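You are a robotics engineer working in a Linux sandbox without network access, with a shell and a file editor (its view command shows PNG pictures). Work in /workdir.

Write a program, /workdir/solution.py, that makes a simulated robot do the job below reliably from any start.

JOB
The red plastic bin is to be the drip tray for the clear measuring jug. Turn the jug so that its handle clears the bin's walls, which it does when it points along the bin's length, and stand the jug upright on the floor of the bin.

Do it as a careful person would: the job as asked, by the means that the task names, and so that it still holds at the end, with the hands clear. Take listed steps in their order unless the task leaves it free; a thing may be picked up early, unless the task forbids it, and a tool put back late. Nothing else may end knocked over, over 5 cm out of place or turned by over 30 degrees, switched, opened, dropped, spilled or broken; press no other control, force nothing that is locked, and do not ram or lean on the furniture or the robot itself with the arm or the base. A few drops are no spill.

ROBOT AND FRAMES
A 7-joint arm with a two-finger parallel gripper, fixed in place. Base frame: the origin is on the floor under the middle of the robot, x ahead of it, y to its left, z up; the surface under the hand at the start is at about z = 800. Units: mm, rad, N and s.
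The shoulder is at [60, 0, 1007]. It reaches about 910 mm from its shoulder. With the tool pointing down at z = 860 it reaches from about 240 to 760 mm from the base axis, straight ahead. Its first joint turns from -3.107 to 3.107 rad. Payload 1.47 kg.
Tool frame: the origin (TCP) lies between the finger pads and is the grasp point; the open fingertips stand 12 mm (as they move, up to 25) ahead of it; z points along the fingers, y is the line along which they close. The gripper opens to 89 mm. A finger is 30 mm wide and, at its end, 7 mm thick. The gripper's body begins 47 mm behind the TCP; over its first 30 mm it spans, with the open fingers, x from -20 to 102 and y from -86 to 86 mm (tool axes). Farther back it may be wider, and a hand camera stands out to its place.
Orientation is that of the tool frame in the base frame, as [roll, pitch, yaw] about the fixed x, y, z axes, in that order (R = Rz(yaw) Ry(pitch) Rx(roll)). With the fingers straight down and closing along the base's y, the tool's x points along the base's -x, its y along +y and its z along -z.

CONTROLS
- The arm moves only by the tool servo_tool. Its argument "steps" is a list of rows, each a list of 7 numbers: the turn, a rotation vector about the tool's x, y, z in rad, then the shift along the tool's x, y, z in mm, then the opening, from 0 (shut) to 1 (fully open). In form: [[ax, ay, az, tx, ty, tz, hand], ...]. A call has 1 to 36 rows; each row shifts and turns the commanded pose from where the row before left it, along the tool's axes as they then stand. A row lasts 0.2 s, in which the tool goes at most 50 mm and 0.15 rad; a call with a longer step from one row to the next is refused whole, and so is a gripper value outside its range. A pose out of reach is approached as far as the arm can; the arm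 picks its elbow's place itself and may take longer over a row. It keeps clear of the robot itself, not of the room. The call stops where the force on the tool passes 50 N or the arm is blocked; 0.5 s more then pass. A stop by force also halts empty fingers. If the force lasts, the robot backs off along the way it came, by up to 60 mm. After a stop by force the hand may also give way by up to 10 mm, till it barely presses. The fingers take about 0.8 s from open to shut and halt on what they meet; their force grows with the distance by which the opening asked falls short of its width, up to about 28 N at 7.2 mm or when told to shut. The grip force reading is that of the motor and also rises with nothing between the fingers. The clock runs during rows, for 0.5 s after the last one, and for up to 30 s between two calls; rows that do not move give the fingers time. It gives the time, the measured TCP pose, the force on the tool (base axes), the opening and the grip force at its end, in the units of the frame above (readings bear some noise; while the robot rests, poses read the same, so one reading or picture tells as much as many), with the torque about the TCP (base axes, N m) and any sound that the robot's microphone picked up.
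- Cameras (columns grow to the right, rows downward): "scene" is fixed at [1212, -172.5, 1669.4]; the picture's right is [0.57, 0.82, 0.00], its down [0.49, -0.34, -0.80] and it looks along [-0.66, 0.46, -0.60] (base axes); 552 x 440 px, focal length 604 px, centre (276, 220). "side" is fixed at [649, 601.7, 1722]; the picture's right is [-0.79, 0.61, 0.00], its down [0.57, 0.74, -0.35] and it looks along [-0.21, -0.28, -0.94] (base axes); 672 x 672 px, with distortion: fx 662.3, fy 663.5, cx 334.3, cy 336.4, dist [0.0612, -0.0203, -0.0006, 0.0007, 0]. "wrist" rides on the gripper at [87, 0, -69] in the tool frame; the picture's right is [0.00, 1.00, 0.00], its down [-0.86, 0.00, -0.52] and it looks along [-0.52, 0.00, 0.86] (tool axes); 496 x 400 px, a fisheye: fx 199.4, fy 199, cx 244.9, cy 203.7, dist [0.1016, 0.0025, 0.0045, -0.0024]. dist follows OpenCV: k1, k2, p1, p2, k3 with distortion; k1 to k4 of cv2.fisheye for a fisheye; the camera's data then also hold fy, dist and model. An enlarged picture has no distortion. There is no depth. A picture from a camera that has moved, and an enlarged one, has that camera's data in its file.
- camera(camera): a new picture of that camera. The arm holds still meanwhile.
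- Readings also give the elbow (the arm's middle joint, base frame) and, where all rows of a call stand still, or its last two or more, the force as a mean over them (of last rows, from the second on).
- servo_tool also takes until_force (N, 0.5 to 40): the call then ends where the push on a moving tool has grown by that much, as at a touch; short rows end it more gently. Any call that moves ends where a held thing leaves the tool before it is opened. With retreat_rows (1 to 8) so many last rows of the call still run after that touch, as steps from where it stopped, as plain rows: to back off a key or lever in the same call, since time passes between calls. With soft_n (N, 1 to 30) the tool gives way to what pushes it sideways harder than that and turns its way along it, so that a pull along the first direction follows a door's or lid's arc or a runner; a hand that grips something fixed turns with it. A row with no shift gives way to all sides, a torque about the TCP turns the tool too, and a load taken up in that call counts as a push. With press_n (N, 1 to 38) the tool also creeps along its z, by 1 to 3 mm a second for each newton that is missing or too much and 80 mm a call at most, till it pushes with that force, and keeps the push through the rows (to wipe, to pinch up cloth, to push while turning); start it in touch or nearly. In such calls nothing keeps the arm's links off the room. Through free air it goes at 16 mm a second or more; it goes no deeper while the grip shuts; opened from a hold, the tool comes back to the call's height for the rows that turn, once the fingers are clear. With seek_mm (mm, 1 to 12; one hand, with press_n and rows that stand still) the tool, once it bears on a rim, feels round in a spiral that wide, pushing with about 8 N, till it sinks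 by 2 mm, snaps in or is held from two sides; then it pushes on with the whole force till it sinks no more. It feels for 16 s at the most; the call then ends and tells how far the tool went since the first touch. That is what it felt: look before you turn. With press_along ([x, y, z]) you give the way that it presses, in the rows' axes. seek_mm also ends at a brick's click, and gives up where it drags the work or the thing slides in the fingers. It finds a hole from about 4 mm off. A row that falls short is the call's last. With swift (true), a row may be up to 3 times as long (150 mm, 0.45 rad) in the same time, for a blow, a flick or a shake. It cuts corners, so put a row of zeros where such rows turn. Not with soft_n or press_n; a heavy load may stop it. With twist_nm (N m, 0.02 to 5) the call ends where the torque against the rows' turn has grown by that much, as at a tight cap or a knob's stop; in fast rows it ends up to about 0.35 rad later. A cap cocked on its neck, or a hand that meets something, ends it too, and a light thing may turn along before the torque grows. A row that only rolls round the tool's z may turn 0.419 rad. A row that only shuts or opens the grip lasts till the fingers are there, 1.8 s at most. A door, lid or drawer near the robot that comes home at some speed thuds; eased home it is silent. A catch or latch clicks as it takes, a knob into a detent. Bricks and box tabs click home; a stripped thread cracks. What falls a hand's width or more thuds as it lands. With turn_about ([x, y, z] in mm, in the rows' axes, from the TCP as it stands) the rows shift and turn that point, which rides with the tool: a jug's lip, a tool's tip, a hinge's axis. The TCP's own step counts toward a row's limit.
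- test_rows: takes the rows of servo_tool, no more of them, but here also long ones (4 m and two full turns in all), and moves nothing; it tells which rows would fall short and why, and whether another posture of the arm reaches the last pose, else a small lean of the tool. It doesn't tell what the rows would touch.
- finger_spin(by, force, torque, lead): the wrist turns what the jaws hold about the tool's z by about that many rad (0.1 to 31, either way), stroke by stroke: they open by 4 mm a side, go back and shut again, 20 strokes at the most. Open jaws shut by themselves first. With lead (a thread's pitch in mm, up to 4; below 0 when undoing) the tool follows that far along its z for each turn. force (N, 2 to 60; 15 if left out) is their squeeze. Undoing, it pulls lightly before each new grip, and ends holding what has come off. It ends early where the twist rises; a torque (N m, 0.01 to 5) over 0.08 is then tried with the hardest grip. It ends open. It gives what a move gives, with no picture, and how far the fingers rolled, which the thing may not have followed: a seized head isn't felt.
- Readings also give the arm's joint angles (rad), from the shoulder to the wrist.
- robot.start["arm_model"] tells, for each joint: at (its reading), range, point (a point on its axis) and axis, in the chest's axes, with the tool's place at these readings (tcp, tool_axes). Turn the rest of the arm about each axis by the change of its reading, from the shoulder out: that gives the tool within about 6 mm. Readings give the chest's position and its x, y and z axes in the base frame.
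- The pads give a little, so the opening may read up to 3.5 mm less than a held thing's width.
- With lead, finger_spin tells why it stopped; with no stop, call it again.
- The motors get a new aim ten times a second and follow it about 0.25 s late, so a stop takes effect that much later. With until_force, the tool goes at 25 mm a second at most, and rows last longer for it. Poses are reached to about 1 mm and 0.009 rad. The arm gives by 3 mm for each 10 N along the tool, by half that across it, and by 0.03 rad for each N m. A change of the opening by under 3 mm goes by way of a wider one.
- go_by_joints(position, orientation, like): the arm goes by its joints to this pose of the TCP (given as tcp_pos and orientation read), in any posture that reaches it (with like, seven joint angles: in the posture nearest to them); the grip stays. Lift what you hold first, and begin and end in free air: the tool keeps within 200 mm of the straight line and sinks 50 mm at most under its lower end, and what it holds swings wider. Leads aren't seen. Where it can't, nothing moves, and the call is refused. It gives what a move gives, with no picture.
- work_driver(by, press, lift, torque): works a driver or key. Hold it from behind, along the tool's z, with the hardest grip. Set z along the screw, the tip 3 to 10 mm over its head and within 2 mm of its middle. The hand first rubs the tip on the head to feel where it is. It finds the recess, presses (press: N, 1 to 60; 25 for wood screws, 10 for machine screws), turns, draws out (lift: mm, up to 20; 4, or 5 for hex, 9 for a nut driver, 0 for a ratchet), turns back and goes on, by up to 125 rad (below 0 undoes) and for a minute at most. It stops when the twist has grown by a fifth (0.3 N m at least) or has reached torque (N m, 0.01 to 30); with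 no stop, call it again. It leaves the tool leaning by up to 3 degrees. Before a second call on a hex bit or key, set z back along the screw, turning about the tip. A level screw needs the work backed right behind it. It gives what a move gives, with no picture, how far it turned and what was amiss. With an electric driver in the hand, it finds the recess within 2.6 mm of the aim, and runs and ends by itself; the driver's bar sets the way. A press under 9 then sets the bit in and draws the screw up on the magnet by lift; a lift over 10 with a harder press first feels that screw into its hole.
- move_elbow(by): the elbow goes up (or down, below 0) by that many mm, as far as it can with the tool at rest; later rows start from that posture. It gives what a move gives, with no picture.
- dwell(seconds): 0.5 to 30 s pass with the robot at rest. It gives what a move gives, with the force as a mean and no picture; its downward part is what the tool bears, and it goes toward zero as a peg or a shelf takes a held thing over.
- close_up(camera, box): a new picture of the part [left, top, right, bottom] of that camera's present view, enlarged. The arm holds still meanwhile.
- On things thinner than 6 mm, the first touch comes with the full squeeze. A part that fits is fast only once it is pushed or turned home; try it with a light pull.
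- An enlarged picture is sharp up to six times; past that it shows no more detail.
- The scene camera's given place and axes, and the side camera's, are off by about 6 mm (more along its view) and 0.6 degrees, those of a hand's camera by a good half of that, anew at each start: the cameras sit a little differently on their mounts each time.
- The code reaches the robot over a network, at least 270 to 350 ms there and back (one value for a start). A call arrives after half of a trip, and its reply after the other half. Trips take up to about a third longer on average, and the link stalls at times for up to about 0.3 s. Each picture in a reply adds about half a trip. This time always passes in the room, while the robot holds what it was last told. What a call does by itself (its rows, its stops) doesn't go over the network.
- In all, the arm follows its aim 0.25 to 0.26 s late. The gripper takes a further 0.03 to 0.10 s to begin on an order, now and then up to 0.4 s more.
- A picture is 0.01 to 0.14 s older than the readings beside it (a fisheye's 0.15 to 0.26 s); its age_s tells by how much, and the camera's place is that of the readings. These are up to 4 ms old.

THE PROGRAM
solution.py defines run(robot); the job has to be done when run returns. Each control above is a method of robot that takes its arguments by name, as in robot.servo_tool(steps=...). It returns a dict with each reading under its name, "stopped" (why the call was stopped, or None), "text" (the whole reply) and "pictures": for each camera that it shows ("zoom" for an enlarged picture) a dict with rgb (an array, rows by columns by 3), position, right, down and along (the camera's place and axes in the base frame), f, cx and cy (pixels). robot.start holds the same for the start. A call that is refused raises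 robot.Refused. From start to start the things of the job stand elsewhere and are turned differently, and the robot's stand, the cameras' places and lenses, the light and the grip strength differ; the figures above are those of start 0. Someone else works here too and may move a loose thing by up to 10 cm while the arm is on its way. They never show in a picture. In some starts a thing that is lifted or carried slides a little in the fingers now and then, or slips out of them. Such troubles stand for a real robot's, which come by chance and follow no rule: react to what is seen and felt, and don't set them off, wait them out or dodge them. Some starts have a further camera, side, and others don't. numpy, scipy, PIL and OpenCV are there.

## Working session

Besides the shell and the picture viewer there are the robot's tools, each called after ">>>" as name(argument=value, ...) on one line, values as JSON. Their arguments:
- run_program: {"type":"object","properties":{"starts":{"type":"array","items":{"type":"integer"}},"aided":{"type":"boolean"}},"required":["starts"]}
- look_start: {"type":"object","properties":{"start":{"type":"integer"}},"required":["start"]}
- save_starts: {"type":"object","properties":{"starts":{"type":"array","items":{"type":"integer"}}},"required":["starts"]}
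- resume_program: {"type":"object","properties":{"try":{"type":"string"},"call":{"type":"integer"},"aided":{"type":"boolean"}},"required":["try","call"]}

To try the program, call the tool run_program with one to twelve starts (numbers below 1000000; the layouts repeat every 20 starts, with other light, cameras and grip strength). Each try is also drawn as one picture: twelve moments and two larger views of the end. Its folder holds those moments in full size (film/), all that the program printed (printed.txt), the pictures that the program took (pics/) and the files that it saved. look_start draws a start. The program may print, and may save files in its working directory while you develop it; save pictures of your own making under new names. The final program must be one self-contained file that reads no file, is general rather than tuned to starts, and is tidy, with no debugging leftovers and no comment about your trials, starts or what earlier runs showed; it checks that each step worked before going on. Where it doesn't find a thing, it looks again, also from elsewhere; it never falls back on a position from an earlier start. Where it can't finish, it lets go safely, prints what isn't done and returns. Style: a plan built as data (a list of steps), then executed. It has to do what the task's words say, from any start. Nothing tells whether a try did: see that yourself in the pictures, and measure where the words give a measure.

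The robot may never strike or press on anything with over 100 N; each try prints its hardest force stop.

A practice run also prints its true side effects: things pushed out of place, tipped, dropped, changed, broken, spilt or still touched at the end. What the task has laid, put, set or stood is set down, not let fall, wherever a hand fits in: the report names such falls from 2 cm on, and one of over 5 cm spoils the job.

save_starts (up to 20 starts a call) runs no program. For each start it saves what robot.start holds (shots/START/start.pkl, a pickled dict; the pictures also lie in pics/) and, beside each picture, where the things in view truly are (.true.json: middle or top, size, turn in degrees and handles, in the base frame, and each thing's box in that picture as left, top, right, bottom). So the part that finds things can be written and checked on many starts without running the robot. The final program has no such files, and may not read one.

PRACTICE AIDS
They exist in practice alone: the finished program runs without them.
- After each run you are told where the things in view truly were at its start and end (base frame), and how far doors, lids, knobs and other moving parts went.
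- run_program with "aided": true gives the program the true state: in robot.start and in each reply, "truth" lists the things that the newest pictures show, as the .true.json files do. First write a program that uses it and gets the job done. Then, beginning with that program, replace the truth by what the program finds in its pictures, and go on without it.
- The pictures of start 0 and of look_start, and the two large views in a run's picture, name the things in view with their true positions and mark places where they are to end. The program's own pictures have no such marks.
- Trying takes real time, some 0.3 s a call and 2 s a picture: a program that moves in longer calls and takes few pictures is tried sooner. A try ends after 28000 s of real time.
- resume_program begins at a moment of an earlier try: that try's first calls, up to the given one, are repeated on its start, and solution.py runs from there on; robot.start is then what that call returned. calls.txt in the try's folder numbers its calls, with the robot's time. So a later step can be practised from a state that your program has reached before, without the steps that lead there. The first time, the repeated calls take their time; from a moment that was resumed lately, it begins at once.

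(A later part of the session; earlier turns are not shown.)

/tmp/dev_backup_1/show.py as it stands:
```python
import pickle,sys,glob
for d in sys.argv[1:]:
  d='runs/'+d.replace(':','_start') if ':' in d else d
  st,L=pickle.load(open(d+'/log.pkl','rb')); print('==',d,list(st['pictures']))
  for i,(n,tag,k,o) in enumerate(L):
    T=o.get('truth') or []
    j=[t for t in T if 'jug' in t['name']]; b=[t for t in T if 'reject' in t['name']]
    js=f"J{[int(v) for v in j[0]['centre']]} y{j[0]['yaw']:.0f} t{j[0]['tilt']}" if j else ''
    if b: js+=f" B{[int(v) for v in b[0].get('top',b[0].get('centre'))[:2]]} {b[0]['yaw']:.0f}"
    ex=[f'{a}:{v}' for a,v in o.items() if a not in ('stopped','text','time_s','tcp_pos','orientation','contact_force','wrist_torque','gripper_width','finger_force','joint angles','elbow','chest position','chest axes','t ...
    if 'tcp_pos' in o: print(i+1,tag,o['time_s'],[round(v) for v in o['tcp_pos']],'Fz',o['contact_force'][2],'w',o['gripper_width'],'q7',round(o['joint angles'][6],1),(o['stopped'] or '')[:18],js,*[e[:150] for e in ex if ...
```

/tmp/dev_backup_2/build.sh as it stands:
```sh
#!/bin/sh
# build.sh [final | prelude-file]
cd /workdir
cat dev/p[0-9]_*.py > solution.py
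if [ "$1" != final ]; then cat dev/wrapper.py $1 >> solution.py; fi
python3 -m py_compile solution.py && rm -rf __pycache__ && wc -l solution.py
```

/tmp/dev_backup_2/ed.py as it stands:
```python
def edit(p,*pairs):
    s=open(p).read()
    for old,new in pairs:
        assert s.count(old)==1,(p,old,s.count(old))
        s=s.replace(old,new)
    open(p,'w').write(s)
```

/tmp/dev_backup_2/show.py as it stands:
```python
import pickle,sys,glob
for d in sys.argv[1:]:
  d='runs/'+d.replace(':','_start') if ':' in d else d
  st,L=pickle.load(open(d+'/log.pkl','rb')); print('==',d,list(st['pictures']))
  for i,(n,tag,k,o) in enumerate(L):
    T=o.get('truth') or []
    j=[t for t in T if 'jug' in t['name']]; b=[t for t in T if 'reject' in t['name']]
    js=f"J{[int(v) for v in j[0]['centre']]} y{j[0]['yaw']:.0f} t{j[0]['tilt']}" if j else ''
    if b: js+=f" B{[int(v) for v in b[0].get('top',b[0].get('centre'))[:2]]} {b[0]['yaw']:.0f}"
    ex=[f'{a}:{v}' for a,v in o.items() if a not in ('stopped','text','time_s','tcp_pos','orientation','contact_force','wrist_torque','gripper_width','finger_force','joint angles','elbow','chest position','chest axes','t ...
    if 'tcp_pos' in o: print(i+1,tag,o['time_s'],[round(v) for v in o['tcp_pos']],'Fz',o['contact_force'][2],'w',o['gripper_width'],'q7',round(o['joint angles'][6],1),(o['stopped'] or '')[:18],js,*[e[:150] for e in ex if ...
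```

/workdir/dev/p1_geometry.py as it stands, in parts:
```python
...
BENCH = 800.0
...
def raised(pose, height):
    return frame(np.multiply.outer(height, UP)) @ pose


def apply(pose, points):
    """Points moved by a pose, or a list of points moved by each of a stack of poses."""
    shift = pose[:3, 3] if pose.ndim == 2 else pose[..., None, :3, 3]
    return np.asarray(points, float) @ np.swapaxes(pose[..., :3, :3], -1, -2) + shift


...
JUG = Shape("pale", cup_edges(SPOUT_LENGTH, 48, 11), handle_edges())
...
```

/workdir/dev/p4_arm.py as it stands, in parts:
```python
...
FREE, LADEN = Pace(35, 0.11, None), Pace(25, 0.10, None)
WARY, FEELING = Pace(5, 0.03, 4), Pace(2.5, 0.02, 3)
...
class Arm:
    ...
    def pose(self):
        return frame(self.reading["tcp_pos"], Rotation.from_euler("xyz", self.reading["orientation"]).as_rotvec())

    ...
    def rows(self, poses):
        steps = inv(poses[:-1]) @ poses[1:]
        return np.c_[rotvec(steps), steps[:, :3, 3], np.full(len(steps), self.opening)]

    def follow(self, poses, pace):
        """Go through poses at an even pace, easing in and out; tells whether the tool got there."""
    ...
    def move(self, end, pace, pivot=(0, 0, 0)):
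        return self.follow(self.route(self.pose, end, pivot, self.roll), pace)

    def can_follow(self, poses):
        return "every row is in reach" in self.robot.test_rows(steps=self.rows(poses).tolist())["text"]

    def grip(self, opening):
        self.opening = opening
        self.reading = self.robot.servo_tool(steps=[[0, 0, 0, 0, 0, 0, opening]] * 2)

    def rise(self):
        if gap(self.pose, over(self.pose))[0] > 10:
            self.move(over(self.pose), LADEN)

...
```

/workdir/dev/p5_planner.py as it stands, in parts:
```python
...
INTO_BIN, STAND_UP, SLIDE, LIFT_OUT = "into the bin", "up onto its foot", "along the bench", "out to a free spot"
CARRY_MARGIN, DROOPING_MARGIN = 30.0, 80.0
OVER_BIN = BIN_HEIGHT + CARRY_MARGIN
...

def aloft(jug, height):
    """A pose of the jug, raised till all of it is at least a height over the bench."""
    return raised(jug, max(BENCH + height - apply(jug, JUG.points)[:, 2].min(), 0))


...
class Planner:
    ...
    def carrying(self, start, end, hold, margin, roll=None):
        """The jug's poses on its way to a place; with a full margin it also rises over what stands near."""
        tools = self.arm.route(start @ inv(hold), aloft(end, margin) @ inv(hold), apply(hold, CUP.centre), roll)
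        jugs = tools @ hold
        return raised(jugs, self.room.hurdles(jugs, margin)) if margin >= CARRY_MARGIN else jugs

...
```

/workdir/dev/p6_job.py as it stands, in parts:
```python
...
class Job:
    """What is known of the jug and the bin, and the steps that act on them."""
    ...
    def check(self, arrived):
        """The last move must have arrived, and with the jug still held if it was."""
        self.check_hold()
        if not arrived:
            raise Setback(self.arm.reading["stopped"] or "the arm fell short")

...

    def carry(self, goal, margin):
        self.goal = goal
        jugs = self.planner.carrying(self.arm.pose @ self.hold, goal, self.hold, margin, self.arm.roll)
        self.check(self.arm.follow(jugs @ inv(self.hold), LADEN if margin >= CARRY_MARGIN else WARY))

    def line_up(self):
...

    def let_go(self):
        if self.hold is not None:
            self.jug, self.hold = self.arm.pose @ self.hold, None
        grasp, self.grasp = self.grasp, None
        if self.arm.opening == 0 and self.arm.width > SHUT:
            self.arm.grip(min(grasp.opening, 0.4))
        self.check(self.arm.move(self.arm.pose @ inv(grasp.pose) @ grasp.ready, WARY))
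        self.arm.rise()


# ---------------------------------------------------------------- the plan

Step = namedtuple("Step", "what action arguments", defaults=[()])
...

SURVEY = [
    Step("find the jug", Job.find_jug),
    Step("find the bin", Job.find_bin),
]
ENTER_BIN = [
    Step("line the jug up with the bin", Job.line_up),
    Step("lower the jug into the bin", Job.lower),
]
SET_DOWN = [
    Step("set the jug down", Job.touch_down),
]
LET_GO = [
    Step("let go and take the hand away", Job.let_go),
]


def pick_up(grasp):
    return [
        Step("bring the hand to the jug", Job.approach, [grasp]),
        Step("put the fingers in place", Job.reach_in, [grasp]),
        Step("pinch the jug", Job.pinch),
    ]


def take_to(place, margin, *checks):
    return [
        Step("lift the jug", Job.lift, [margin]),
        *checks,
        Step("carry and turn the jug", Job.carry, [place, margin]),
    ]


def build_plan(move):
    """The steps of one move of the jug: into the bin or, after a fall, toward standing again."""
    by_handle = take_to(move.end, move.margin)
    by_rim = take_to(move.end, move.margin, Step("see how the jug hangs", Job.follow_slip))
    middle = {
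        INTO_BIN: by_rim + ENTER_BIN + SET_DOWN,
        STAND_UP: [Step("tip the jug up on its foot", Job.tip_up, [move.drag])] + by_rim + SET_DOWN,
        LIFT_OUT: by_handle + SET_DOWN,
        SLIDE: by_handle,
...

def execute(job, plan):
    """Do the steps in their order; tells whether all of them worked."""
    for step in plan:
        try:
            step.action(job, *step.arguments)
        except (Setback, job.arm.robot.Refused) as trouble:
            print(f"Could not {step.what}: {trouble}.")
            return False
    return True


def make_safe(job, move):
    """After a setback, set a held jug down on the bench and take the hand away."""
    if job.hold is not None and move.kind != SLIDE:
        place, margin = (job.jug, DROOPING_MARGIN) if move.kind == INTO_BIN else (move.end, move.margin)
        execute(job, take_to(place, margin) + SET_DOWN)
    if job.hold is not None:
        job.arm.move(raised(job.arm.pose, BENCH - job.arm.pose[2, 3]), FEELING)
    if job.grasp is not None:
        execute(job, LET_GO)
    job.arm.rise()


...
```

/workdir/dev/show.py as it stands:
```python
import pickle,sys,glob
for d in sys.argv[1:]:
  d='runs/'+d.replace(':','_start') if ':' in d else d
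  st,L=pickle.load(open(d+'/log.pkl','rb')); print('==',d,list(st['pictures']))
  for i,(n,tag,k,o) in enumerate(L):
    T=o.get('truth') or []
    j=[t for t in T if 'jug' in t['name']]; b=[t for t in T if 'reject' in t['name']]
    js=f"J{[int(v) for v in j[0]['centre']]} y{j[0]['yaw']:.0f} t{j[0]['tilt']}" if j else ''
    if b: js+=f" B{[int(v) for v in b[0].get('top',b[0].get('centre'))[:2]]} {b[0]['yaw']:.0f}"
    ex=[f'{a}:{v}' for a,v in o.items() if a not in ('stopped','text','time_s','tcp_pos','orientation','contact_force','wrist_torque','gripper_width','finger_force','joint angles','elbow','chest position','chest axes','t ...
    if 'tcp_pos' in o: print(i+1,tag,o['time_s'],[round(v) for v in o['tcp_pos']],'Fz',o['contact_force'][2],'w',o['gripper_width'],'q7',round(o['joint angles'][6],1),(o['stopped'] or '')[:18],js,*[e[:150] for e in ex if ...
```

```bash
cd /workdir && cp -r dev /tmp/dev_backup_3 && cat > /tmp/e.py <<'E'
exec(open('dev/ed.py').read())
edit('dev/p4_arm.py',
('''        return "every row is in reach" in self.robot.test_rows(steps=self.rows(poses).tolist())["text"]
''','''        try:
            return "every row is in reach" in self.robot.test_rows(steps=self.rows(poses).tolist())["text"]
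        except self.robot.Refused:
            return False
'''))
edit('dev/p5_planner.py',
('''def aloft(jug, height):
    """A pose of the jug, raised till all of it is at least a height over the bench."""
    return raised(jug, max(BENCH + height - apply(jug, JUG.points)[:, 2].min(), 0))
''','''def headway(jug):
    """How high the jug's lowest point is over the bench."""
    return apply(jug, JUG.points)[..., 2].min(-1) - BENCH


def aloft(jug, height):
    """A pose of the jug, raised till all of it is at least a height over the bench."""
    return raised(jug, max(height - headway(jug), 0))
'''.replace('headway','altitude')))
edit('dev/p6_job.py',
('''    def carry(self, goal, margin):
        self.goal = goal
        jugs = self.planner.carrying(self.arm.pose @ self.hold, goal, self.hold, margin, self.arm.roll)
        self.check(self.arm.follow(jugs @ inv(self.hold), LADEN if margin >= CARRY_MARGIN else WARY))
''','''    def way_to(self, goal, margin):
        self.goal = goal
        return self.planner.carrying(self.arm.pose @ self.hold, goal, self.hold, margin, self.arm.roll)

    def carry(self, goal, margin):
        pace = LADEN if margin >= CARRY_MARGIN else WARY
        self.check(self.arm.follow(self.way_to(goal, margin) @ inv(self.hold), pace))

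    def carry_to_rim(self, goal):
        """Halt where the jug has risen beside the bin: one that has slid down would push the bin along."""
        jugs = self.way_to(goal, CARRY_MARGIN)
        last_low = np.flatnonzero(altitude(jugs) < OVER_BIN - 1).max(initial=0)
        self.check(self.arm.follow(jugs[:last_low + 2] @ inv(self.hold), LADEN))
'''),
('''    def let_go(self):
''','''    def sink(self):
        """Go straight down till the jug or the hand touches."""
        self.arm.move(raised(self.arm.pose, BENCH - self.arm.pose[2, 3]), FEELING)

    def let_go(self):
'''),
('''        self.check(self.arm.move(self.arm.pose @ inv(grasp.pose) @ grasp.ready, WARY))
        self.arm.rise()
''','''        self.check(self.arm.move(self.arm.pose @ inv(grasp.pose) @ grasp.ready, WARY))

    def stand_clear(self):
        self.arm.rise()
'''))
s=open('dev/p6_job.py').read()
a=s.index('SURVEY = ['); b=s.index('def execute(')
s=s[:a]+'''SURVEY = [
    Step("find the jug", Job.find_jug),
    Step("find the bin", Job.find_bin),
]
INSPECT = Step("see how the jug hangs", Job.follow_slip)
SET_DOWN = Step("set the jug down", Job.touch_down)
SET_DOWN_HERE = Step("set the jug down where it is", Job.sink)
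LET_GO = Step("let go of the jug", Job.let_go)
STAND_CLEAR = Step("take the hand away", Job.stand_clear)


def lift(margin):
    return Step("lift the jug", Job.lift, [margin])


def carry(place, margin):
    return Step("carry and turn the jug", Job.carry, [place, margin])


def build_plan(move):
    """The steps of one move of the jug: into the bin or, after a fall, toward standing again."""
    pick_up = [
        Step("bring the hand to the jug", Job.approach, [move.grasp]),
        Step("put the fingers in place", Job.reach_in, [move.grasp]),
        Step("pinch the jug", Job.pinch),
    ]
    handling = {
        INTO_BIN: [
            lift(move.margin),
            INSPECT,
            Step("carry the jug up to the bin", Job.carry_to_rim, [move.end]),
            INSPECT,
            carry(move.end, move.margin),
            Step("line the jug up with the bin", Job.line_up),
            Step("lower the jug into the bin", Job.lower),
            SET_DOWN,
        ],
        STAND_UP: [
            Step("tip the jug up on its foot", Job.tip_up, [move.drag]),
            lift(move.margin),
            INSPECT,
            carry(move.end, move.margin),
            SET_DOWN,
        ],
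        LIFT_OUT: [lift(move.margin), carry(move.end, move.margin), SET_DOWN],
        SLIDE: [lift(move.margin), carry(move.end, move.margin)],
    }
    return pick_up + handling[move.kind] + [LET_GO, STAND_CLEAR]


'''+s[b:]
open('dev/p6_job.py','w').write(s)
edit('dev/p6_job.py',
('''        execute(job, take_to(place, margin) + SET_DOWN)
    if job.hold is not None:
        job.arm.move(raised(job.arm.pose, BENCH - job.arm.pose[2, 3]), FEELING)
    if job.grasp is not None:
        execute(job, LET_GO)
    job.arm.rise()
''','''        execute(job, [lift(margin), carry(place, margin), SET_DOWN])
    if job.hold is not None:
        execute(job, [SET_DOWN_HERE])
    if job.grasp is not None:
        execute(job, [LET_GO])
    execute(job, [STAND_CLEAR])
'''))
E
python3 /tmp/e.py && dev/build.sh
```

```text
1152 solution.py
```

>>> run_program(starts=[102,115,116,117,118,119,120,121], aided=true)

```text
start 102: the program ran to its end; ended at 70 s after 29 calls; force stops 0; side effects: none; picture: runs/020_start102/film.png
truly, at the start (base frame, mm): measuring jug middle [486.0, 11.0, 872.0], turned -157.0 degrees; reject bin top [508.0, 347.0, 803.0], turned -7.0 degrees; reject bin middle [508.0, 347.0, 845.0], turned -7.0 degrees
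truly, at the end (base frame, mm): measuring jug middle [510.0, 349.0, 876.0], turned -99.0 degrees; reject bin top [508.0, 347.0, 803.0], turned -7.0 degrees; reject bin middle [508.0, 347.0, 845.0], turned -7.0 degrees; green test button middle [768.0, 327.0, 855.0], slid to -0.0 (shut 0.0, open 4.0); red clear button middle [768.0, 247.0, 855.0], slid to -0.0 (shut 0.0, open 4.0); tester guard lid middle [802.0, 455.0, 898.0], turned to -0.0 degrees (shut 0.0, open 92.0); tester power dial middle [838.0, 327.0, 859.0], turned to -35.0 degrees (shut -35.0, open 35.0); tester mode dial middle [838.0, 247.0, 859.0], turned to -35.0 degrees (shut -35.0, open 35.0)
truly, parts that move: bench scale tare button slides from 0 (shut) to 2 (open) mm: -0 at the start, -0 to -0 on the way, -0 at the end; coil former turns from 0 (shut) to 360 (open) degrees: 0 at the start, 0 to 0 on the way, 0 at the end; counter reset button slides from 0 (shut) to 4 (open) mm: -0 at the start, -0 to -0 on the way, -0 at the end; red clear button slides from 0 (shut) to 4 (open) mm: -0 at the start, -0 to -0 on the way, -0 at the end; tester mode dial turns from -35 (shut) to 35 (open) degrees: -35 at the start, -35 to -35 on the way, -35 at the end; green test button slides from 0 (shut) to 4 (open) mm: -0 at the start, -0 to -0 on the way, -0 at the end; tester power dial turns from -35 (shut) to 35 (open) degrees: -35 at the start, -35 to -35 on the way, -35 at the end; tester guard lid turns from 0 (shut) to 92 (open) degrees: -0 at the start, -0 to -0 on the way, -0 at the end
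Moving the jug into the bin.
Done: the jug stands in the bin, its handle along the bin's length.

start 115: the program ran to its end; ended at 71 s after 29 calls; force stops 0; side effects: none; picture: runs/020_start115/film.png
truly, at the start (base frame, mm): measuring jug middle [583.0, -74.0, 872.0], turned -96.0 degrees; reject bin top [528.0, 436.0, 803.0], turned 136.0 degrees; bench scale tare button middle [714.0, -70.0, 819.0], slid to -0.0 (shut 0.0, open 2.0); reject bin middle [528.0, 436.0, 845.0], turned 136.0 degrees; red clear button middle [818.0, 197.0, 855.0], slid to -0.0 (shut 0.0, open 4.0); bench scale middle [800.0, -15.0, 809.0], turned -90.0 degrees
truly, at the end (base frame, mm): measuring jug middle [528.0, 434.0, 876.0], turned 44.0 degrees; reject bin top [528.0, 436.0, 803.0], turned 136.0 degrees; reject bin middle [528.0, 436.0, 845.0], turned 136.0 degrees; green test button middle [818.0, 277.0, 855.0], slid to -0.0 (shut 0.0, open 4.0); tester guard lid middle [852.0, 405.0, 898.0], turned to -0.0 degrees (shut 0.0, open 92.0); red clear button middle [818.0, 197.0, 855.0], slid to -0.0 (shut 0.0, open 4.0)
truly, parts that move: bench scale tare button slides from 0 (shut) to 2 (open) mm: -0 at the start, -0 to -0 on the way, -0 at the end; red clear button slides from 0 (shut) to 4 (open) mm: -0 at the start, -0 to -0 on the way, -0 at the end; coil former turns from 0 (shut) to 360 (open) degrees: 0 at the start, 0 to 0 on the way, 0 at the end; counter reset button slides from 0 (shut) to 4 (open) mm: -0 at the start, -0 to -0 on the way, -0 at the end; tester mode dial turns from -35 (shut) to 35 (open) degrees: -35 at the start, -35 to -35 on the way, -35 at the end; green test button slides from 0 (shut) to 4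 (open) mm: -0 at the start, -0 to -0 on the way, -0 at the end; tester power dial turns from -35 (shut) to 35 (open) degrees: -35 at the start, -35 to -35 on the way, -35 at the end; tester guard lid turns from 0 (shut) to 92 (open) degrees: -0 at the start, -0 to -0 on the way, -0 at the end
Moving the jug into the bin.
Done: the jug stands in the bin, its handle along the bin's length.

start 116: the program ran to its end; ended at 125 s after 41 calls; force stops 0; side effects: none; picture: runs/020_start116/film.png
truly, at the start (base frame, mm): measuring jug middle [482.0, -21.0, 872.0], turned -72.0 degrees; reject bin top [476.0, 475.0, 803.0], turned 29.0 degrees; bench scale tare button middle [664.0, -120.0, 819.0], slid to -0.0 (shut 0.0, open 2.0); red clear button middle [768.0, 147.0, 855.0], slid to -0.0 (shut 0.0, open 4.0); green test button middle [768.0, 227.0, 855.0], slid to -0.0 (shut 0.0, open 4.0); bench scale middle [750.0, -65.0, 809.0], turned -90.0 degrees; tester mode dial middle [838.0, 147.0, 859.0], turned to -35.0 degrees (shut -35.0, open 35.0); tester power dial middle [838.0, 227.0, 859.0], turned to -35.0 degrees (shut -35.0, open 35.0)
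truly, at the end (base frame, mm): measuring jug middle [472.0, 478.0, 876.0], turned -59.0 degrees; reject bin top [476.0, 475.0, 803.0], turned 29.0 degrees; reject bin middle [476.0, 475.0, 845.0], turned 29.0 degrees; tester guard lid middle [802.0, 355.0, 898.0], turned to -0.0 degrees (shut 0.0, open 92.0)
truly, parts that move: bench scale tare button slides from 0 (shut) to 2 (open) mm: -0 at the start, -0 to -0 on the way, -0 at the end; red clear button slides from 0 (shut) to 4 (open) mm: -0 at the start, -0 to -0 on the way, -0 at the end; green test button slides from 0 (shut) to 4 (open) mm: -0 at the start, -0 to -0 on the way, -0 at the end; tester mode dial turns from -35 (shut) to 35 (open) degrees: -35 at the start, -35 to -35 on the way, -35 at the end; tester power dial turns from -35 (shut) to 35 (open) degrees: -35 at the start, -35 to -35 on the way, -35 at the end; coil former turns from 0 (shut) to 360 (open) degrees: 0 at the start, 0 to 0 on the way, 0 at the end; tester guard lid turns from 0 (shut) to 92 (open) degrees: -0 at the start, -0 to -0 on the way, -0 at the end
Moving the jug into the bin.
Could not bring the hand to the jug: the jug is not seen where it was.
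Moving the jug into the bin.
Done: the jug stands in the bin, its handle along the bin's length.

start 117: the program ran to its end; ended at 74 s after 29 calls; force stops 0; side effects: none; picture: runs/020_start117/film.png
truly, at the start (base frame, mm): measuring jug middle [491.0, -215.0, 872.0], turned 122.0 degrees; reject bin top [607.0, 164.0, 803.0], turned 156.0 degrees; reject bin middle [607.0, 164.0, 845.0], turned 156.0 degrees; green test button middle [768.0, 227.0, 855.0], slid to -0.0 (shut 0.0, open 4.0); red clear button middle [768.0, 147.0, 855.0], slid to -0.0 (shut 0.0, open 4.0); tester guard lid middle [802.0, 355.0, 898.0], turned to -0.0 degrees (shut 0.0, open 92.0)
truly, at the end (base frame, mm): measuring jug middle [603.0, 168.0, 876.0], turned -114.0 degrees; reject bin top [607.0, 164.0, 803.0], turned 156.0 degrees; reject bin middle [607.0, 164.0, 845.0], turned 156.0 degrees; red clear button middle [768.0, 147.0, 855.0], slid to -0.0 (shut 0.0, open 4.0); green test button middle [768.0, 227.0, 855.0], slid to -0.0 (shut 0.0, open 4.0); tester mode dial middle [838.0, 147.0, 859.0], turned to -35.0 degrees (shut -35.0, open 35.0); tester guard lid middle [802.0, 355.0, 898.0], turned to -0.0 degrees (shut 0.0, open 92.0); tester power dial middle [838.0, 227.0, 859.0], turned to -35.0 degrees (shut -35.0, open 35.0); bench scale tare button middle [664.0, -120.0, 819.0], slid to -0.0 (shut 0.0, open 2.0); bench scale middle [750.0, -65.0, 809.0], turned -90.0 degrees
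truly, parts that move: green test button slides from 0 (shut) to 4 (open) mm: -0 at the start, -0 to -0 on the way, -0 at the end; red clear button slides from 0 (shut) to 4 (open) mm: -0 at the start, -0 to -0 on the way, -0 at the end; tester guard lid turns from 0 (shut) to 92 (open) degrees: -0 at the start, -0 to -0 on the way, -0 at the end; bench scale tare button slides from 0 (shut) to 2 (open) mm: -0 at the start, -0 to -0 on the way, -0 at the end; coil former turns from 0 (shut) to 360 (open) degrees: 0 at the start, 0 to 0 on the way, 0 at the end; counter reset button slides from 0 (shut) to 4 (open) mm: -0 at the start, -0 to -0 on the way, -0 at the end; tester mode dial turns from -35 (shut) to 35 (open) degrees: -35 at the start, -35 to -35 on the way, -35 at the end; tester power dial turns from -35 (shut) to 35 (open) degrees: -35 at the start, -35 to -35 on the way, -35 at the end
Moving the jug into the bin.
Done: the jug stands in the bin, its handle along the bin's length.

start 118: the program ran to its end; ended at 72 s after 29 calls; force stops 0; side effects: none; picture: runs/020_start118/film.png
truly, at the start (base frame, mm): measuring jug middle [499.0, -19.0, 872.0], turned -118.0 degrees; reject bin top [529.0, 316.0, 803.0], turned -87.0 degrees; reject bin middle [529.0, 316.0, 845.0], turned -87.0 degrees
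truly, at the end (base frame, mm): measuring jug middle [532.0, 313.0, 876.0], turned 179.0 degrees; reject bin top [529.0, 316.0, 803.0], turned -87.0 degrees; reject bin middle [529.0, 316.0, 845.0], turned -87.0 degrees; green test button middle [768.0, 277.0, 855.0], slid to -0.0 (shut 0.0, open 4.0); red clear button middle [768.0, 197.0, 855.0], slid to -0.0 (shut 0.0, open 4.0); tester guard lid middle [802.0, 405.0, 898.0], turned to -0.0 degrees (shut 0.0, open 92.0); tester power dial middle [838.0, 277.0, 859.0], turned to -35.0 degrees (shut -35.0, open 35.0); tester mode dial middle [838.0, 197.0, 859.0], turned to -35.0 degrees (shut -35.0, open 35.0)
truly, parts that move: bench scale tare button slides from 0 (shut) to 2 (open) mm: -0 at the start, -0 to -0 on the way, -0 at the end; red clear button slides from 0 (shut) to 4 (open) mm: -0 at the start, -0 to -0 on the way, -0 at the end; coil former turns from 0 (shut) to 360 (open) degrees: 0 at the start, 0 to 0 on the way, 0 at the end; tester mode dial turns from -35 (shut) to 35 (open) degrees: -35 at the start, -35 to -35 on the way, -35 at the end; green test button slides from 0 (shut) to 4 (open) mm: -0 at the start, -0 to -0 on the way, -0 at the end; tester guard lid turns from 0 (shut) to 92 (open) degrees: -0 at the start, -0 to -0 on the way, -0 at the end; tester power dial turns from -35 (shut) to 35 (open) degrees: -35 at the start, -35 to -35 on the way, -35 at the end
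Moving the jug into the bin.
Done: the jug stands in the bin, its handle along the bin's length.

start 119: the program ran to its end; ended at 72 s after 29 calls; force stops 0; side effects: none; picture: runs/020_start119/film.png
truly, at the start (base frame, mm): measuring jug middle [450.0, -66.0, 872.0], turned 33.0 degrees; reject bin top [440.0, 549.0, 803.0], turned -80.0 degrees; reject bin middle [440.0, 549.0, 845.0], turned -80.0 degrees
truly, at the end (base frame, mm): measuring jug middle [436.0, 547.0, 876.0], turned 12.0 degrees; reject bin top [440.0, 549.0, 803.0], turned -80.0 degrees; reject bin middle [440.0, 549.0, 845.0], turned -80.0 degrees; tester guard lid middle [752.0, 455.0, 898.0], turned to -0.0 degrees (shut 0.0, open 92.0); green test button middle [718.0, 327.0, 855.0], slid to -0.0 (shut 0.0, open 4.0)
truly, parts that move: bench scale tare button slides from 0 (shut) to 2 (open) mm: -0 at the start, -0 to -0 on the way, -0 at the end; coil former turns from 0 (shut) to 360 (open) degrees: 0 at the start, 0 to 0 on the way, 0 at the end; counter reset button slides from 0 (shut) to 4 (open) mm: -0 at the start, -0 to -0 on the way, -0 at the end; winder crank turns from 0 (shut) to 360 (open) degrees: 0 at the start, 0 to 0 on the way, 0 at the end; feed spool turns from 0 (shut) to 360 (open) degrees: 0 at the start, 0 to 0 on the way, 0 at the end; red clear button slides from 0 (shut) to 4 (open) mm: -0 at the start, -0 to -0 on the way, -0 at the end; green test button slides from 0 (shut) to 4 (open) mm: -0 at the start, -0 to -0 on the way, -0 at the end; tester guard lid turns from 0 (shut) to 92 (open) degrees: -0 at the start, -0 to -0 on the way, -0 at the end
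Moving the jug into the bin.
Done: the jug stands in the bin, its handle along the bin's length.

start 120: the program ran to its end; ended at 108 s after 33 calls; force stops 0; side effects: none; picture: runs/020_start120/film.png
truly, at the start (base frame, mm): measuring jug middle [600.0, 232.0, 872.0], turned -157.0 degrees; reject bin top [464.0, 593.0, 803.0], turned 80.0 degrees; reject bin middle [464.0, 593.0, 845.0], turned 80.0 degrees
truly, at the end (base frame, mm): measuring jug middle [460.0, 590.0, 876.0], turned -12.0 degrees; reject bin top [464.0, 593.0, 803.0], turned 80.0 degrees; reject bin middle [464.0, 593.0, 845.0], turned 80.0 degrees
truly, parts that move: red clear button slides from 0 (shut) to 4 (open) mm: -0 at the start, -0 to -0 on the way, -0 at the end; green test button slides from 0 (shut) to 4 (open) mm: -0 at the start, -0 to -0 on the way, -0 at the end; bench scale tare button slides from 0 (shut) to 2 (open) mm: -0 at the start, -0 to -0 on the way, -0 at the end; tester mode dial turns from -35 (shut) to 35 (open) degrees: -35 at the start, -35 to -35 on the way, -35 at the end; tester power dial turns from -35 (shut) to 35 (open) degrees: -35 at the start, -35 to -35 on the way, -35 at the end; tester guard lid turns from 0 (shut) to 92 (open) degrees: -0 at the start, -0 to -0 on the way, -0 at the end
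Moving the jug into the bin.
Done: the jug stands in the bin, its handle along the bin's length.

start 121: the program ran to its end; ended at 93 s after 37 calls; force stops 0; side effects: none; picture: runs/020_start121/film.png
truly, at the start (base frame, mm): measuring jug middle [451.0, -137.0, 872.0], turned -91.0 degrees; reject bin top [427.0, 554.0, 803.0], turned -155.0 degrees; bench scale tare button middle [664.0, -70.0, 819.0], slid to -0.0 (shut 0.0, open 2.0); coil former middle [750.0, -285.0, 930.0], turned to 0.0 degrees (shut 0.0, open 360.0); counter reset button middle [750.0, -370.0, 980.0], slid to -0.0 (shut 0.0, open 4.0); bench scale middle [750.0, -15.0, 809.0], turned -90.0 degrees
truly, at the end (base frame, mm): measuring jug middle [428.0, 557.0, 876.0], turned -65.0 degrees; reject bin top [427.0, 554.0, 803.0], turned -155.0 degrees; reject bin middle [427.0, 554.0, 845.0], turned -155.0 degrees
truly, parts that move: bench scale tare button slides from 0 (shut) to 2 (open) mm: -0 at the start, -0 to -0 on the way, -0 at the end; coil former turns from 0 (shut) to 360 (open) degrees: 0 at the start, 0 to 0 on the way, 0 at the end; counter reset button slides from 0 (shut) to 4 (open) mm: -0 at the start, -0 to -0 on the way, -0 at the end; winder crank turns from 0 (shut) to 360 (open) degrees: 0 at the start, 0 to 0 on the way, 0 at the end; feed spool turns from 0 (shut) to 360 (open) degrees: 0 at the start, 0 to 0 on the way, 0 at the end; green test button slides from 0 (shut) to 4 (open) mm: -0 at the start, -0 to -0 on the way, -0 at the end; tester guard lid turns from 0 (shut) to 92 (open) degrees: -0 at the start, -0 to -0 on the way, -0 at the end; red clear button slides from 0 (shut) to 4 (open) mm: -0 at the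 start, -0 to -0 on the way, -0 at the end
Moving the jug into the bin.
Could not bring the hand to the jug: the jug is not seen where it was.
Moving the jug into the bin.
Done: the jug stands in the bin, its handle along the bin's length.
```

```bash
cd /workdir && cat runs/020_start116/debug.txt runs/020_start120/debug.txt; grep -h held runs/020_*/debug.txt | cut -c1-70; python3 dev/show.py 020:116 020:120 | cut -c1-140 | grep -v "line_up\|lower\|let_go\|touch"
```

```text
  [5] search_jug 1v 0.60 [478.0, -7.0, 800.0] yaw -72 tilt 0 (1s)
  [6] fit_bin 0.55 [477.0, 468.0, 800.0] yaw 119 tilt 0 (2s)
  [7] move h30 d0 grasp 81 cost 0.8 effort 0.0+0.2 lean 11>11 end [468.0, 484.0, 804.0] yaw -61 tilt 0 ok True 
Moving the jug into the bin.
  [10] again 0.03 gap [6.23 0.04]
Could not bring the hand to the jug: the jug is not seen where it was.
  [13] search_jug 1v 0.37 [561.0, -62.0, 800.0] yaw -70 tilt 0 (1s)
  [17] search_jug 3v 0.41 [561.0, -63.0, 800.0] yaw -70 tilt 0 (10s)
  [17] search_jug 3v 0.40 [561.0, -64.0, 800.0] yaw -69 tilt 1 (18s)
  [18] fit_bin 0.58 [477.0, 470.0, 800.0] yaw 119 tilt 0 (2s)
  [19] move h30 d0 grasp 81 cost 0.8 effort 0.0+0.2 lean 11>11 end [469.0, 486.0, 804.0] yaw -61 tilt 0 ok True 
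Moving the jug into the bin.
  [22] again 0.50 gap [0.54 0.01]
  [25] again 0.42 gap [0.33 0.01]
  [28] fit_held_jug 0.37 nominal 0.19 gap [3.95 0.04] (1s)
  [30] fit_held_jug 0.38 nominal 0.31 gap [2.09 0.03] (1s)
  [32] fit_held_jug 0.37 nominal 0.14 gap [7.69 0.06] (1s)
  [32] fit_bin 0.54 [476.0, 474.0, 800.0] yaw 120 tilt 0 (2s)
  [40] search_jug 1v 0.45 [466.0, 491.0, 800.0] yaw -60 tilt 0 (1s)
  [41] fit_bin 0.62 [477.0, 476.0, 800.0] yaw 120 tilt 0 (2s)
Done: the jug stands in the bin, its handle along the bin's length.
  [5] search_jug 1v 0.58 [613.0, 239.0, 800.0] yaw -157 tilt 0 (1s)
  [6] fit_bin 0.53 [467.0, 593.0, 800.0] yaw 170 tilt 0 (2s)
  [7] move h30 d0 grasp 35 cost 0.8 effort 0.0+4.1 lean 11>11 end [449.0, 596.0, 804.0] yaw -10 tilt 0 ok True 
Moving the jug into the bin.
  [10] again 0.47 gap [0.33 0.  ]
  [13] again 0.39 gap [0.7  0.02]
  [16] fit_held_jug 0.36 nominal 0.13 gap [3.97 0.05] (2s)
  [18] fit_held_jug 0.26 nominal 0.25 gap [0.88 0.02] (2s)
  [20] fit_held_jug 0.32 nominal 0.26 gap [1.21 0.01] (2s)
  [20] fit_bin 0.47 [463.0, 591.0, 800.0] yaw 169 tilt 0 (1s)
  [28] search_jug 1v 0.42 [445.0, 595.0, 800.0] yaw -13 tilt 0 (1s)
  [32] search_jug 3v 0.40 [445.0, 595.0, 800.0] yaw -12 tilt 0 (9s)
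  [32] search_jug 3v 0.19 [487.0, 621.0, 808.0] yaw -19 tilt 22 (22s)
  [33] fit_bin 0.67 [460.0, 593.0, 800.0] yaw 170 tilt 0 (1s)
Done: the jug stands in the bin, its handle along the bin's length.
  [16] fit_held_jug 0.33 nominal 0.18 gap [2.99 0.03] (1s)
  [18] fit_held_jug 0.27 nominal 0.26 gap [0.48 0.02] (1s)
  [20] fit_held_jug 0.28 nominal 0.07 gap [7.62 0.07] (1s)
  [16] fit_held_jug 0.41 nominal 0.36 gap [1.5  0.02] (2s)
  [18] fit_held_jug 0.38 nominal 0.31 gap [2.81 0.02] (2s)
  [20] fit_held_jug 0.34 nominal 0.28 gap [2.57 0.03] (2s)
  [28] fit_held_jug 0.37 nominal 0.19 gap [3.95 0.04] (1s)
  [30] fit_held_jug 0.38 nominal 0.31 gap [2.09 0.03] (1s)
  [32] fit_held_jug 0.37 nominal 0.14 gap [7.69 0.06] (1s)
  [16] fit_held_jug 0.34 nominal 0.21 gap [2.83 0.03] (2s)
  [18] fit_held_jug 0.31 nominal 0.28 gap [0.96 0.03] (2s)
  [20] fit_held_jug 0.24 nominal 0.22 gap [1.6  0.05] (2s)
  [16] fit_held_jug 0.32 nominal 0.25 gap [3.01 0.04] (2s)
  [18] fit_held_jug 0.30 nominal 0.23 gap [3.7  0.05] (1s)
  [20] fit_held_jug 0.32 nominal 0.13 gap [7.43 0.06] (1s)
  [16] fit_held_jug 0.40 nominal 0.17 gap [3.82 0.07] (1s)
  [18] fit_held_jug 0.33 nominal 0.33 gap [0.87 0.01] (1s)
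  [20] fit_held_jug 0.32 nominal 0.30 gap [0.69 0.  ] (2s)
  [16] fit_held_jug 0.36 nominal 0.13 gap [3.97 0.05] (2s)
  [18] fit_held_jug 0.26 nominal 0.25 gap [0.88 0.02] (2s)
  [20] fit_held_jug 0.32 nominal 0.26 gap [1.21 0.01] (2s)
  [24] fit_held_jug 0.29 nominal 0.15 gap [3.82 0.01] (2s)
  [26] fit_held_jug 0.25 nominal 0.24 gap [1.5  0.01] (2s)
  [28] fit_held_jug 0.25 nominal 0.24 gap [1.01 0.01] (2s)
== runs/020_start116 ['scene', 'wrist', 'side']
4 find_jug 13.4 [407, -5, 1065] Fz -0.7 w 88.8 q7 0.3  J[482, -21, 872] y-72 t0 B[476, 475] 29
8 approach 20.9 [448, -53, 1041] Fz -0.6 w 48.8 q7 0.6  J[482, -21, 872] y-72 t0 B[476, 475] 29
9 approach 24.0 [447, -54, 992] Fz -0.4 w 48.8 q7 0.7  J[565, -76, 872] y-71 t0 B[476, 475] 29
11 stand_clear 27.0 [446, -54, 1043] Fz -0.6 w 48.8 q7 0.7  J[565, -76, 872] y-71 t0 B[476, 475] 29
12 find_jug 29.1 [408, -5, 1065] Fz -0.9 w 48.8 q7 0.3  J[565, -76, 872] y-71 t0 B[476, 475] 29
14 find_jug 33.0 [389, -112, 1066] Fz 0.2 w 48.8 q7 0.3  J[565, -76, 872] y-71 t0 B[476, 475] 29
16 find_jug 36.1 [392, 102, 1065] Fz -0.8 w 48.8 q7 0.2  J[565, -76, 872] y-71 t0 B[476, 475] 29
20 approach 71.7 [532, -111, 1041] Fz -0.4 w 48.8 q7 0.4  J[565, -76, 872] y-71 t0 B[476, 475] 29
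21 approach 74.8 [531, -110, 992] Fz -0.1 w 48.8 q7 0.4  J[565, -76, 872] y-71 t0 B[476, 475] 29
23 reach_in 77.6 [532, -111, 994] Fz -0.2 w 48.8 q7 0.4  J[565, -76, 872] y-71 t0 B[476, 475] 29
24 reach_in 81.7 [531, -110, 919] Fz -0.4 w 48.8 q7 0.3  J[565, -76, 872] y-71 t0 B[476, 475] 29
26 pinch 85.1 [531, -110, 919] Fz -0.2 w 5.8 q7 0.3  J[566, -78, 873] y-73 t0 B[476, 475] 29
27 lift 86.6 [531, -110, 949] Fz -1.1 w 5.8 q7 0.4  J[566, -78, 903] y-73 t0 B[476, 475] 29
29 carry_to_rim 93.6 [479, 222, 1040] Fz -1.4 w 5.8 q7 1.0  J[509, 259, 994] y-66 t1 B[476, 475] 29
31 carry 98.6 [448, 433, 1040] Fz -1.2 w 5.8 q7 1.2  J[477, 471, 994] y-61 t2 B[476, 475] 29
38 stand_clear 119.5 [451, 435, 1041] Fz 0.4 w 36.0 q7 1.2  J[472, 478, 876] y-59 t0 B[476, 475] 29
39 find_jug 122.8 [410, 423, 1066] Fz -0.7 w 36.0 q7 0.0  J[472, 478, 876] y-59 t0 B[476, 475] 29
== runs/020_start120 ['scene', 'wrist', 'side']
4 find_jug 12.2 [552, 206, 1067] Fz 0.1 w 88.9 q7 0.0  J[600, 232, 872] y-157 t0 B[464, 593] 80
8 approach 19.2 [609, 295, 1042] Fz -0.3 w 49.0 q7 0.5  J[600, 232, 872] y-157 t0 B[464, 593] 80
9 approach 22.3 [608, 297, 991] Fz -0.5 w 49.0 q7 0.5  J[600, 232, 872] y-157 t0 B[464, 593] 80
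11 reach_in 25.0 [610, 295, 992] Fz 0.7 w 49.0 q7 0.5  J[600, 232, 872] y-157 t0 B[464, 593] 80
12 reach_in 29.1 [609, 295, 920] Fz 0.9 w 49.0 q7 0.5  J[600, 232, 872] y-157 t0 B[464, 593] 80
14 pinch 32.4 [609, 295, 921] Fz -0.8 w 5.7 q7 0.5  J[601, 234, 873] y-155 t0 B[464, 593] 80
15 lift 33.8 [608, 295, 948] Fz -2.3 w 5.7 q7 0.5  J[601, 234, 900] y-155 t0 B[464, 593] 80
17 carry_to_rim 40.0 [478, 430, 1041] Fz -1.9 w 5.7 q7 -0.5  J[534, 404, 993] y-83 t1 B[464, 593] 80
19 carry 45.9 [420, 546, 1041] Fz -2.1 w 5.7 q7 -1.6  J[463, 592, 994] y-11 t1 B[464, 593] 80
26 stand_clear 66.3 [415, 548, 1040] Fz 0.4 w 35.8 q7 -1.6  J[460, 590, 876] y-12 t0 B[464, 593] 80
27 find_jug 70.3 [358, 462, 1067] Fz -0.3 w 35.8 q7 0.0  J[460, 590, 876] y-12 t0 B[464, 593] 80
29 find_jug 73.9 [450, 385, 1064] Fz -0.2 w 35.8 q7 -0.0  J[460, 590, 876] y-12 t0 B[464, 593] 80
31 find_jug 76.9 [255, 516, 1066] Fz -1.1 w 35.8 q7 0.0  J[460, 590, 876] y-12 t0 B[464, 593] 80
```

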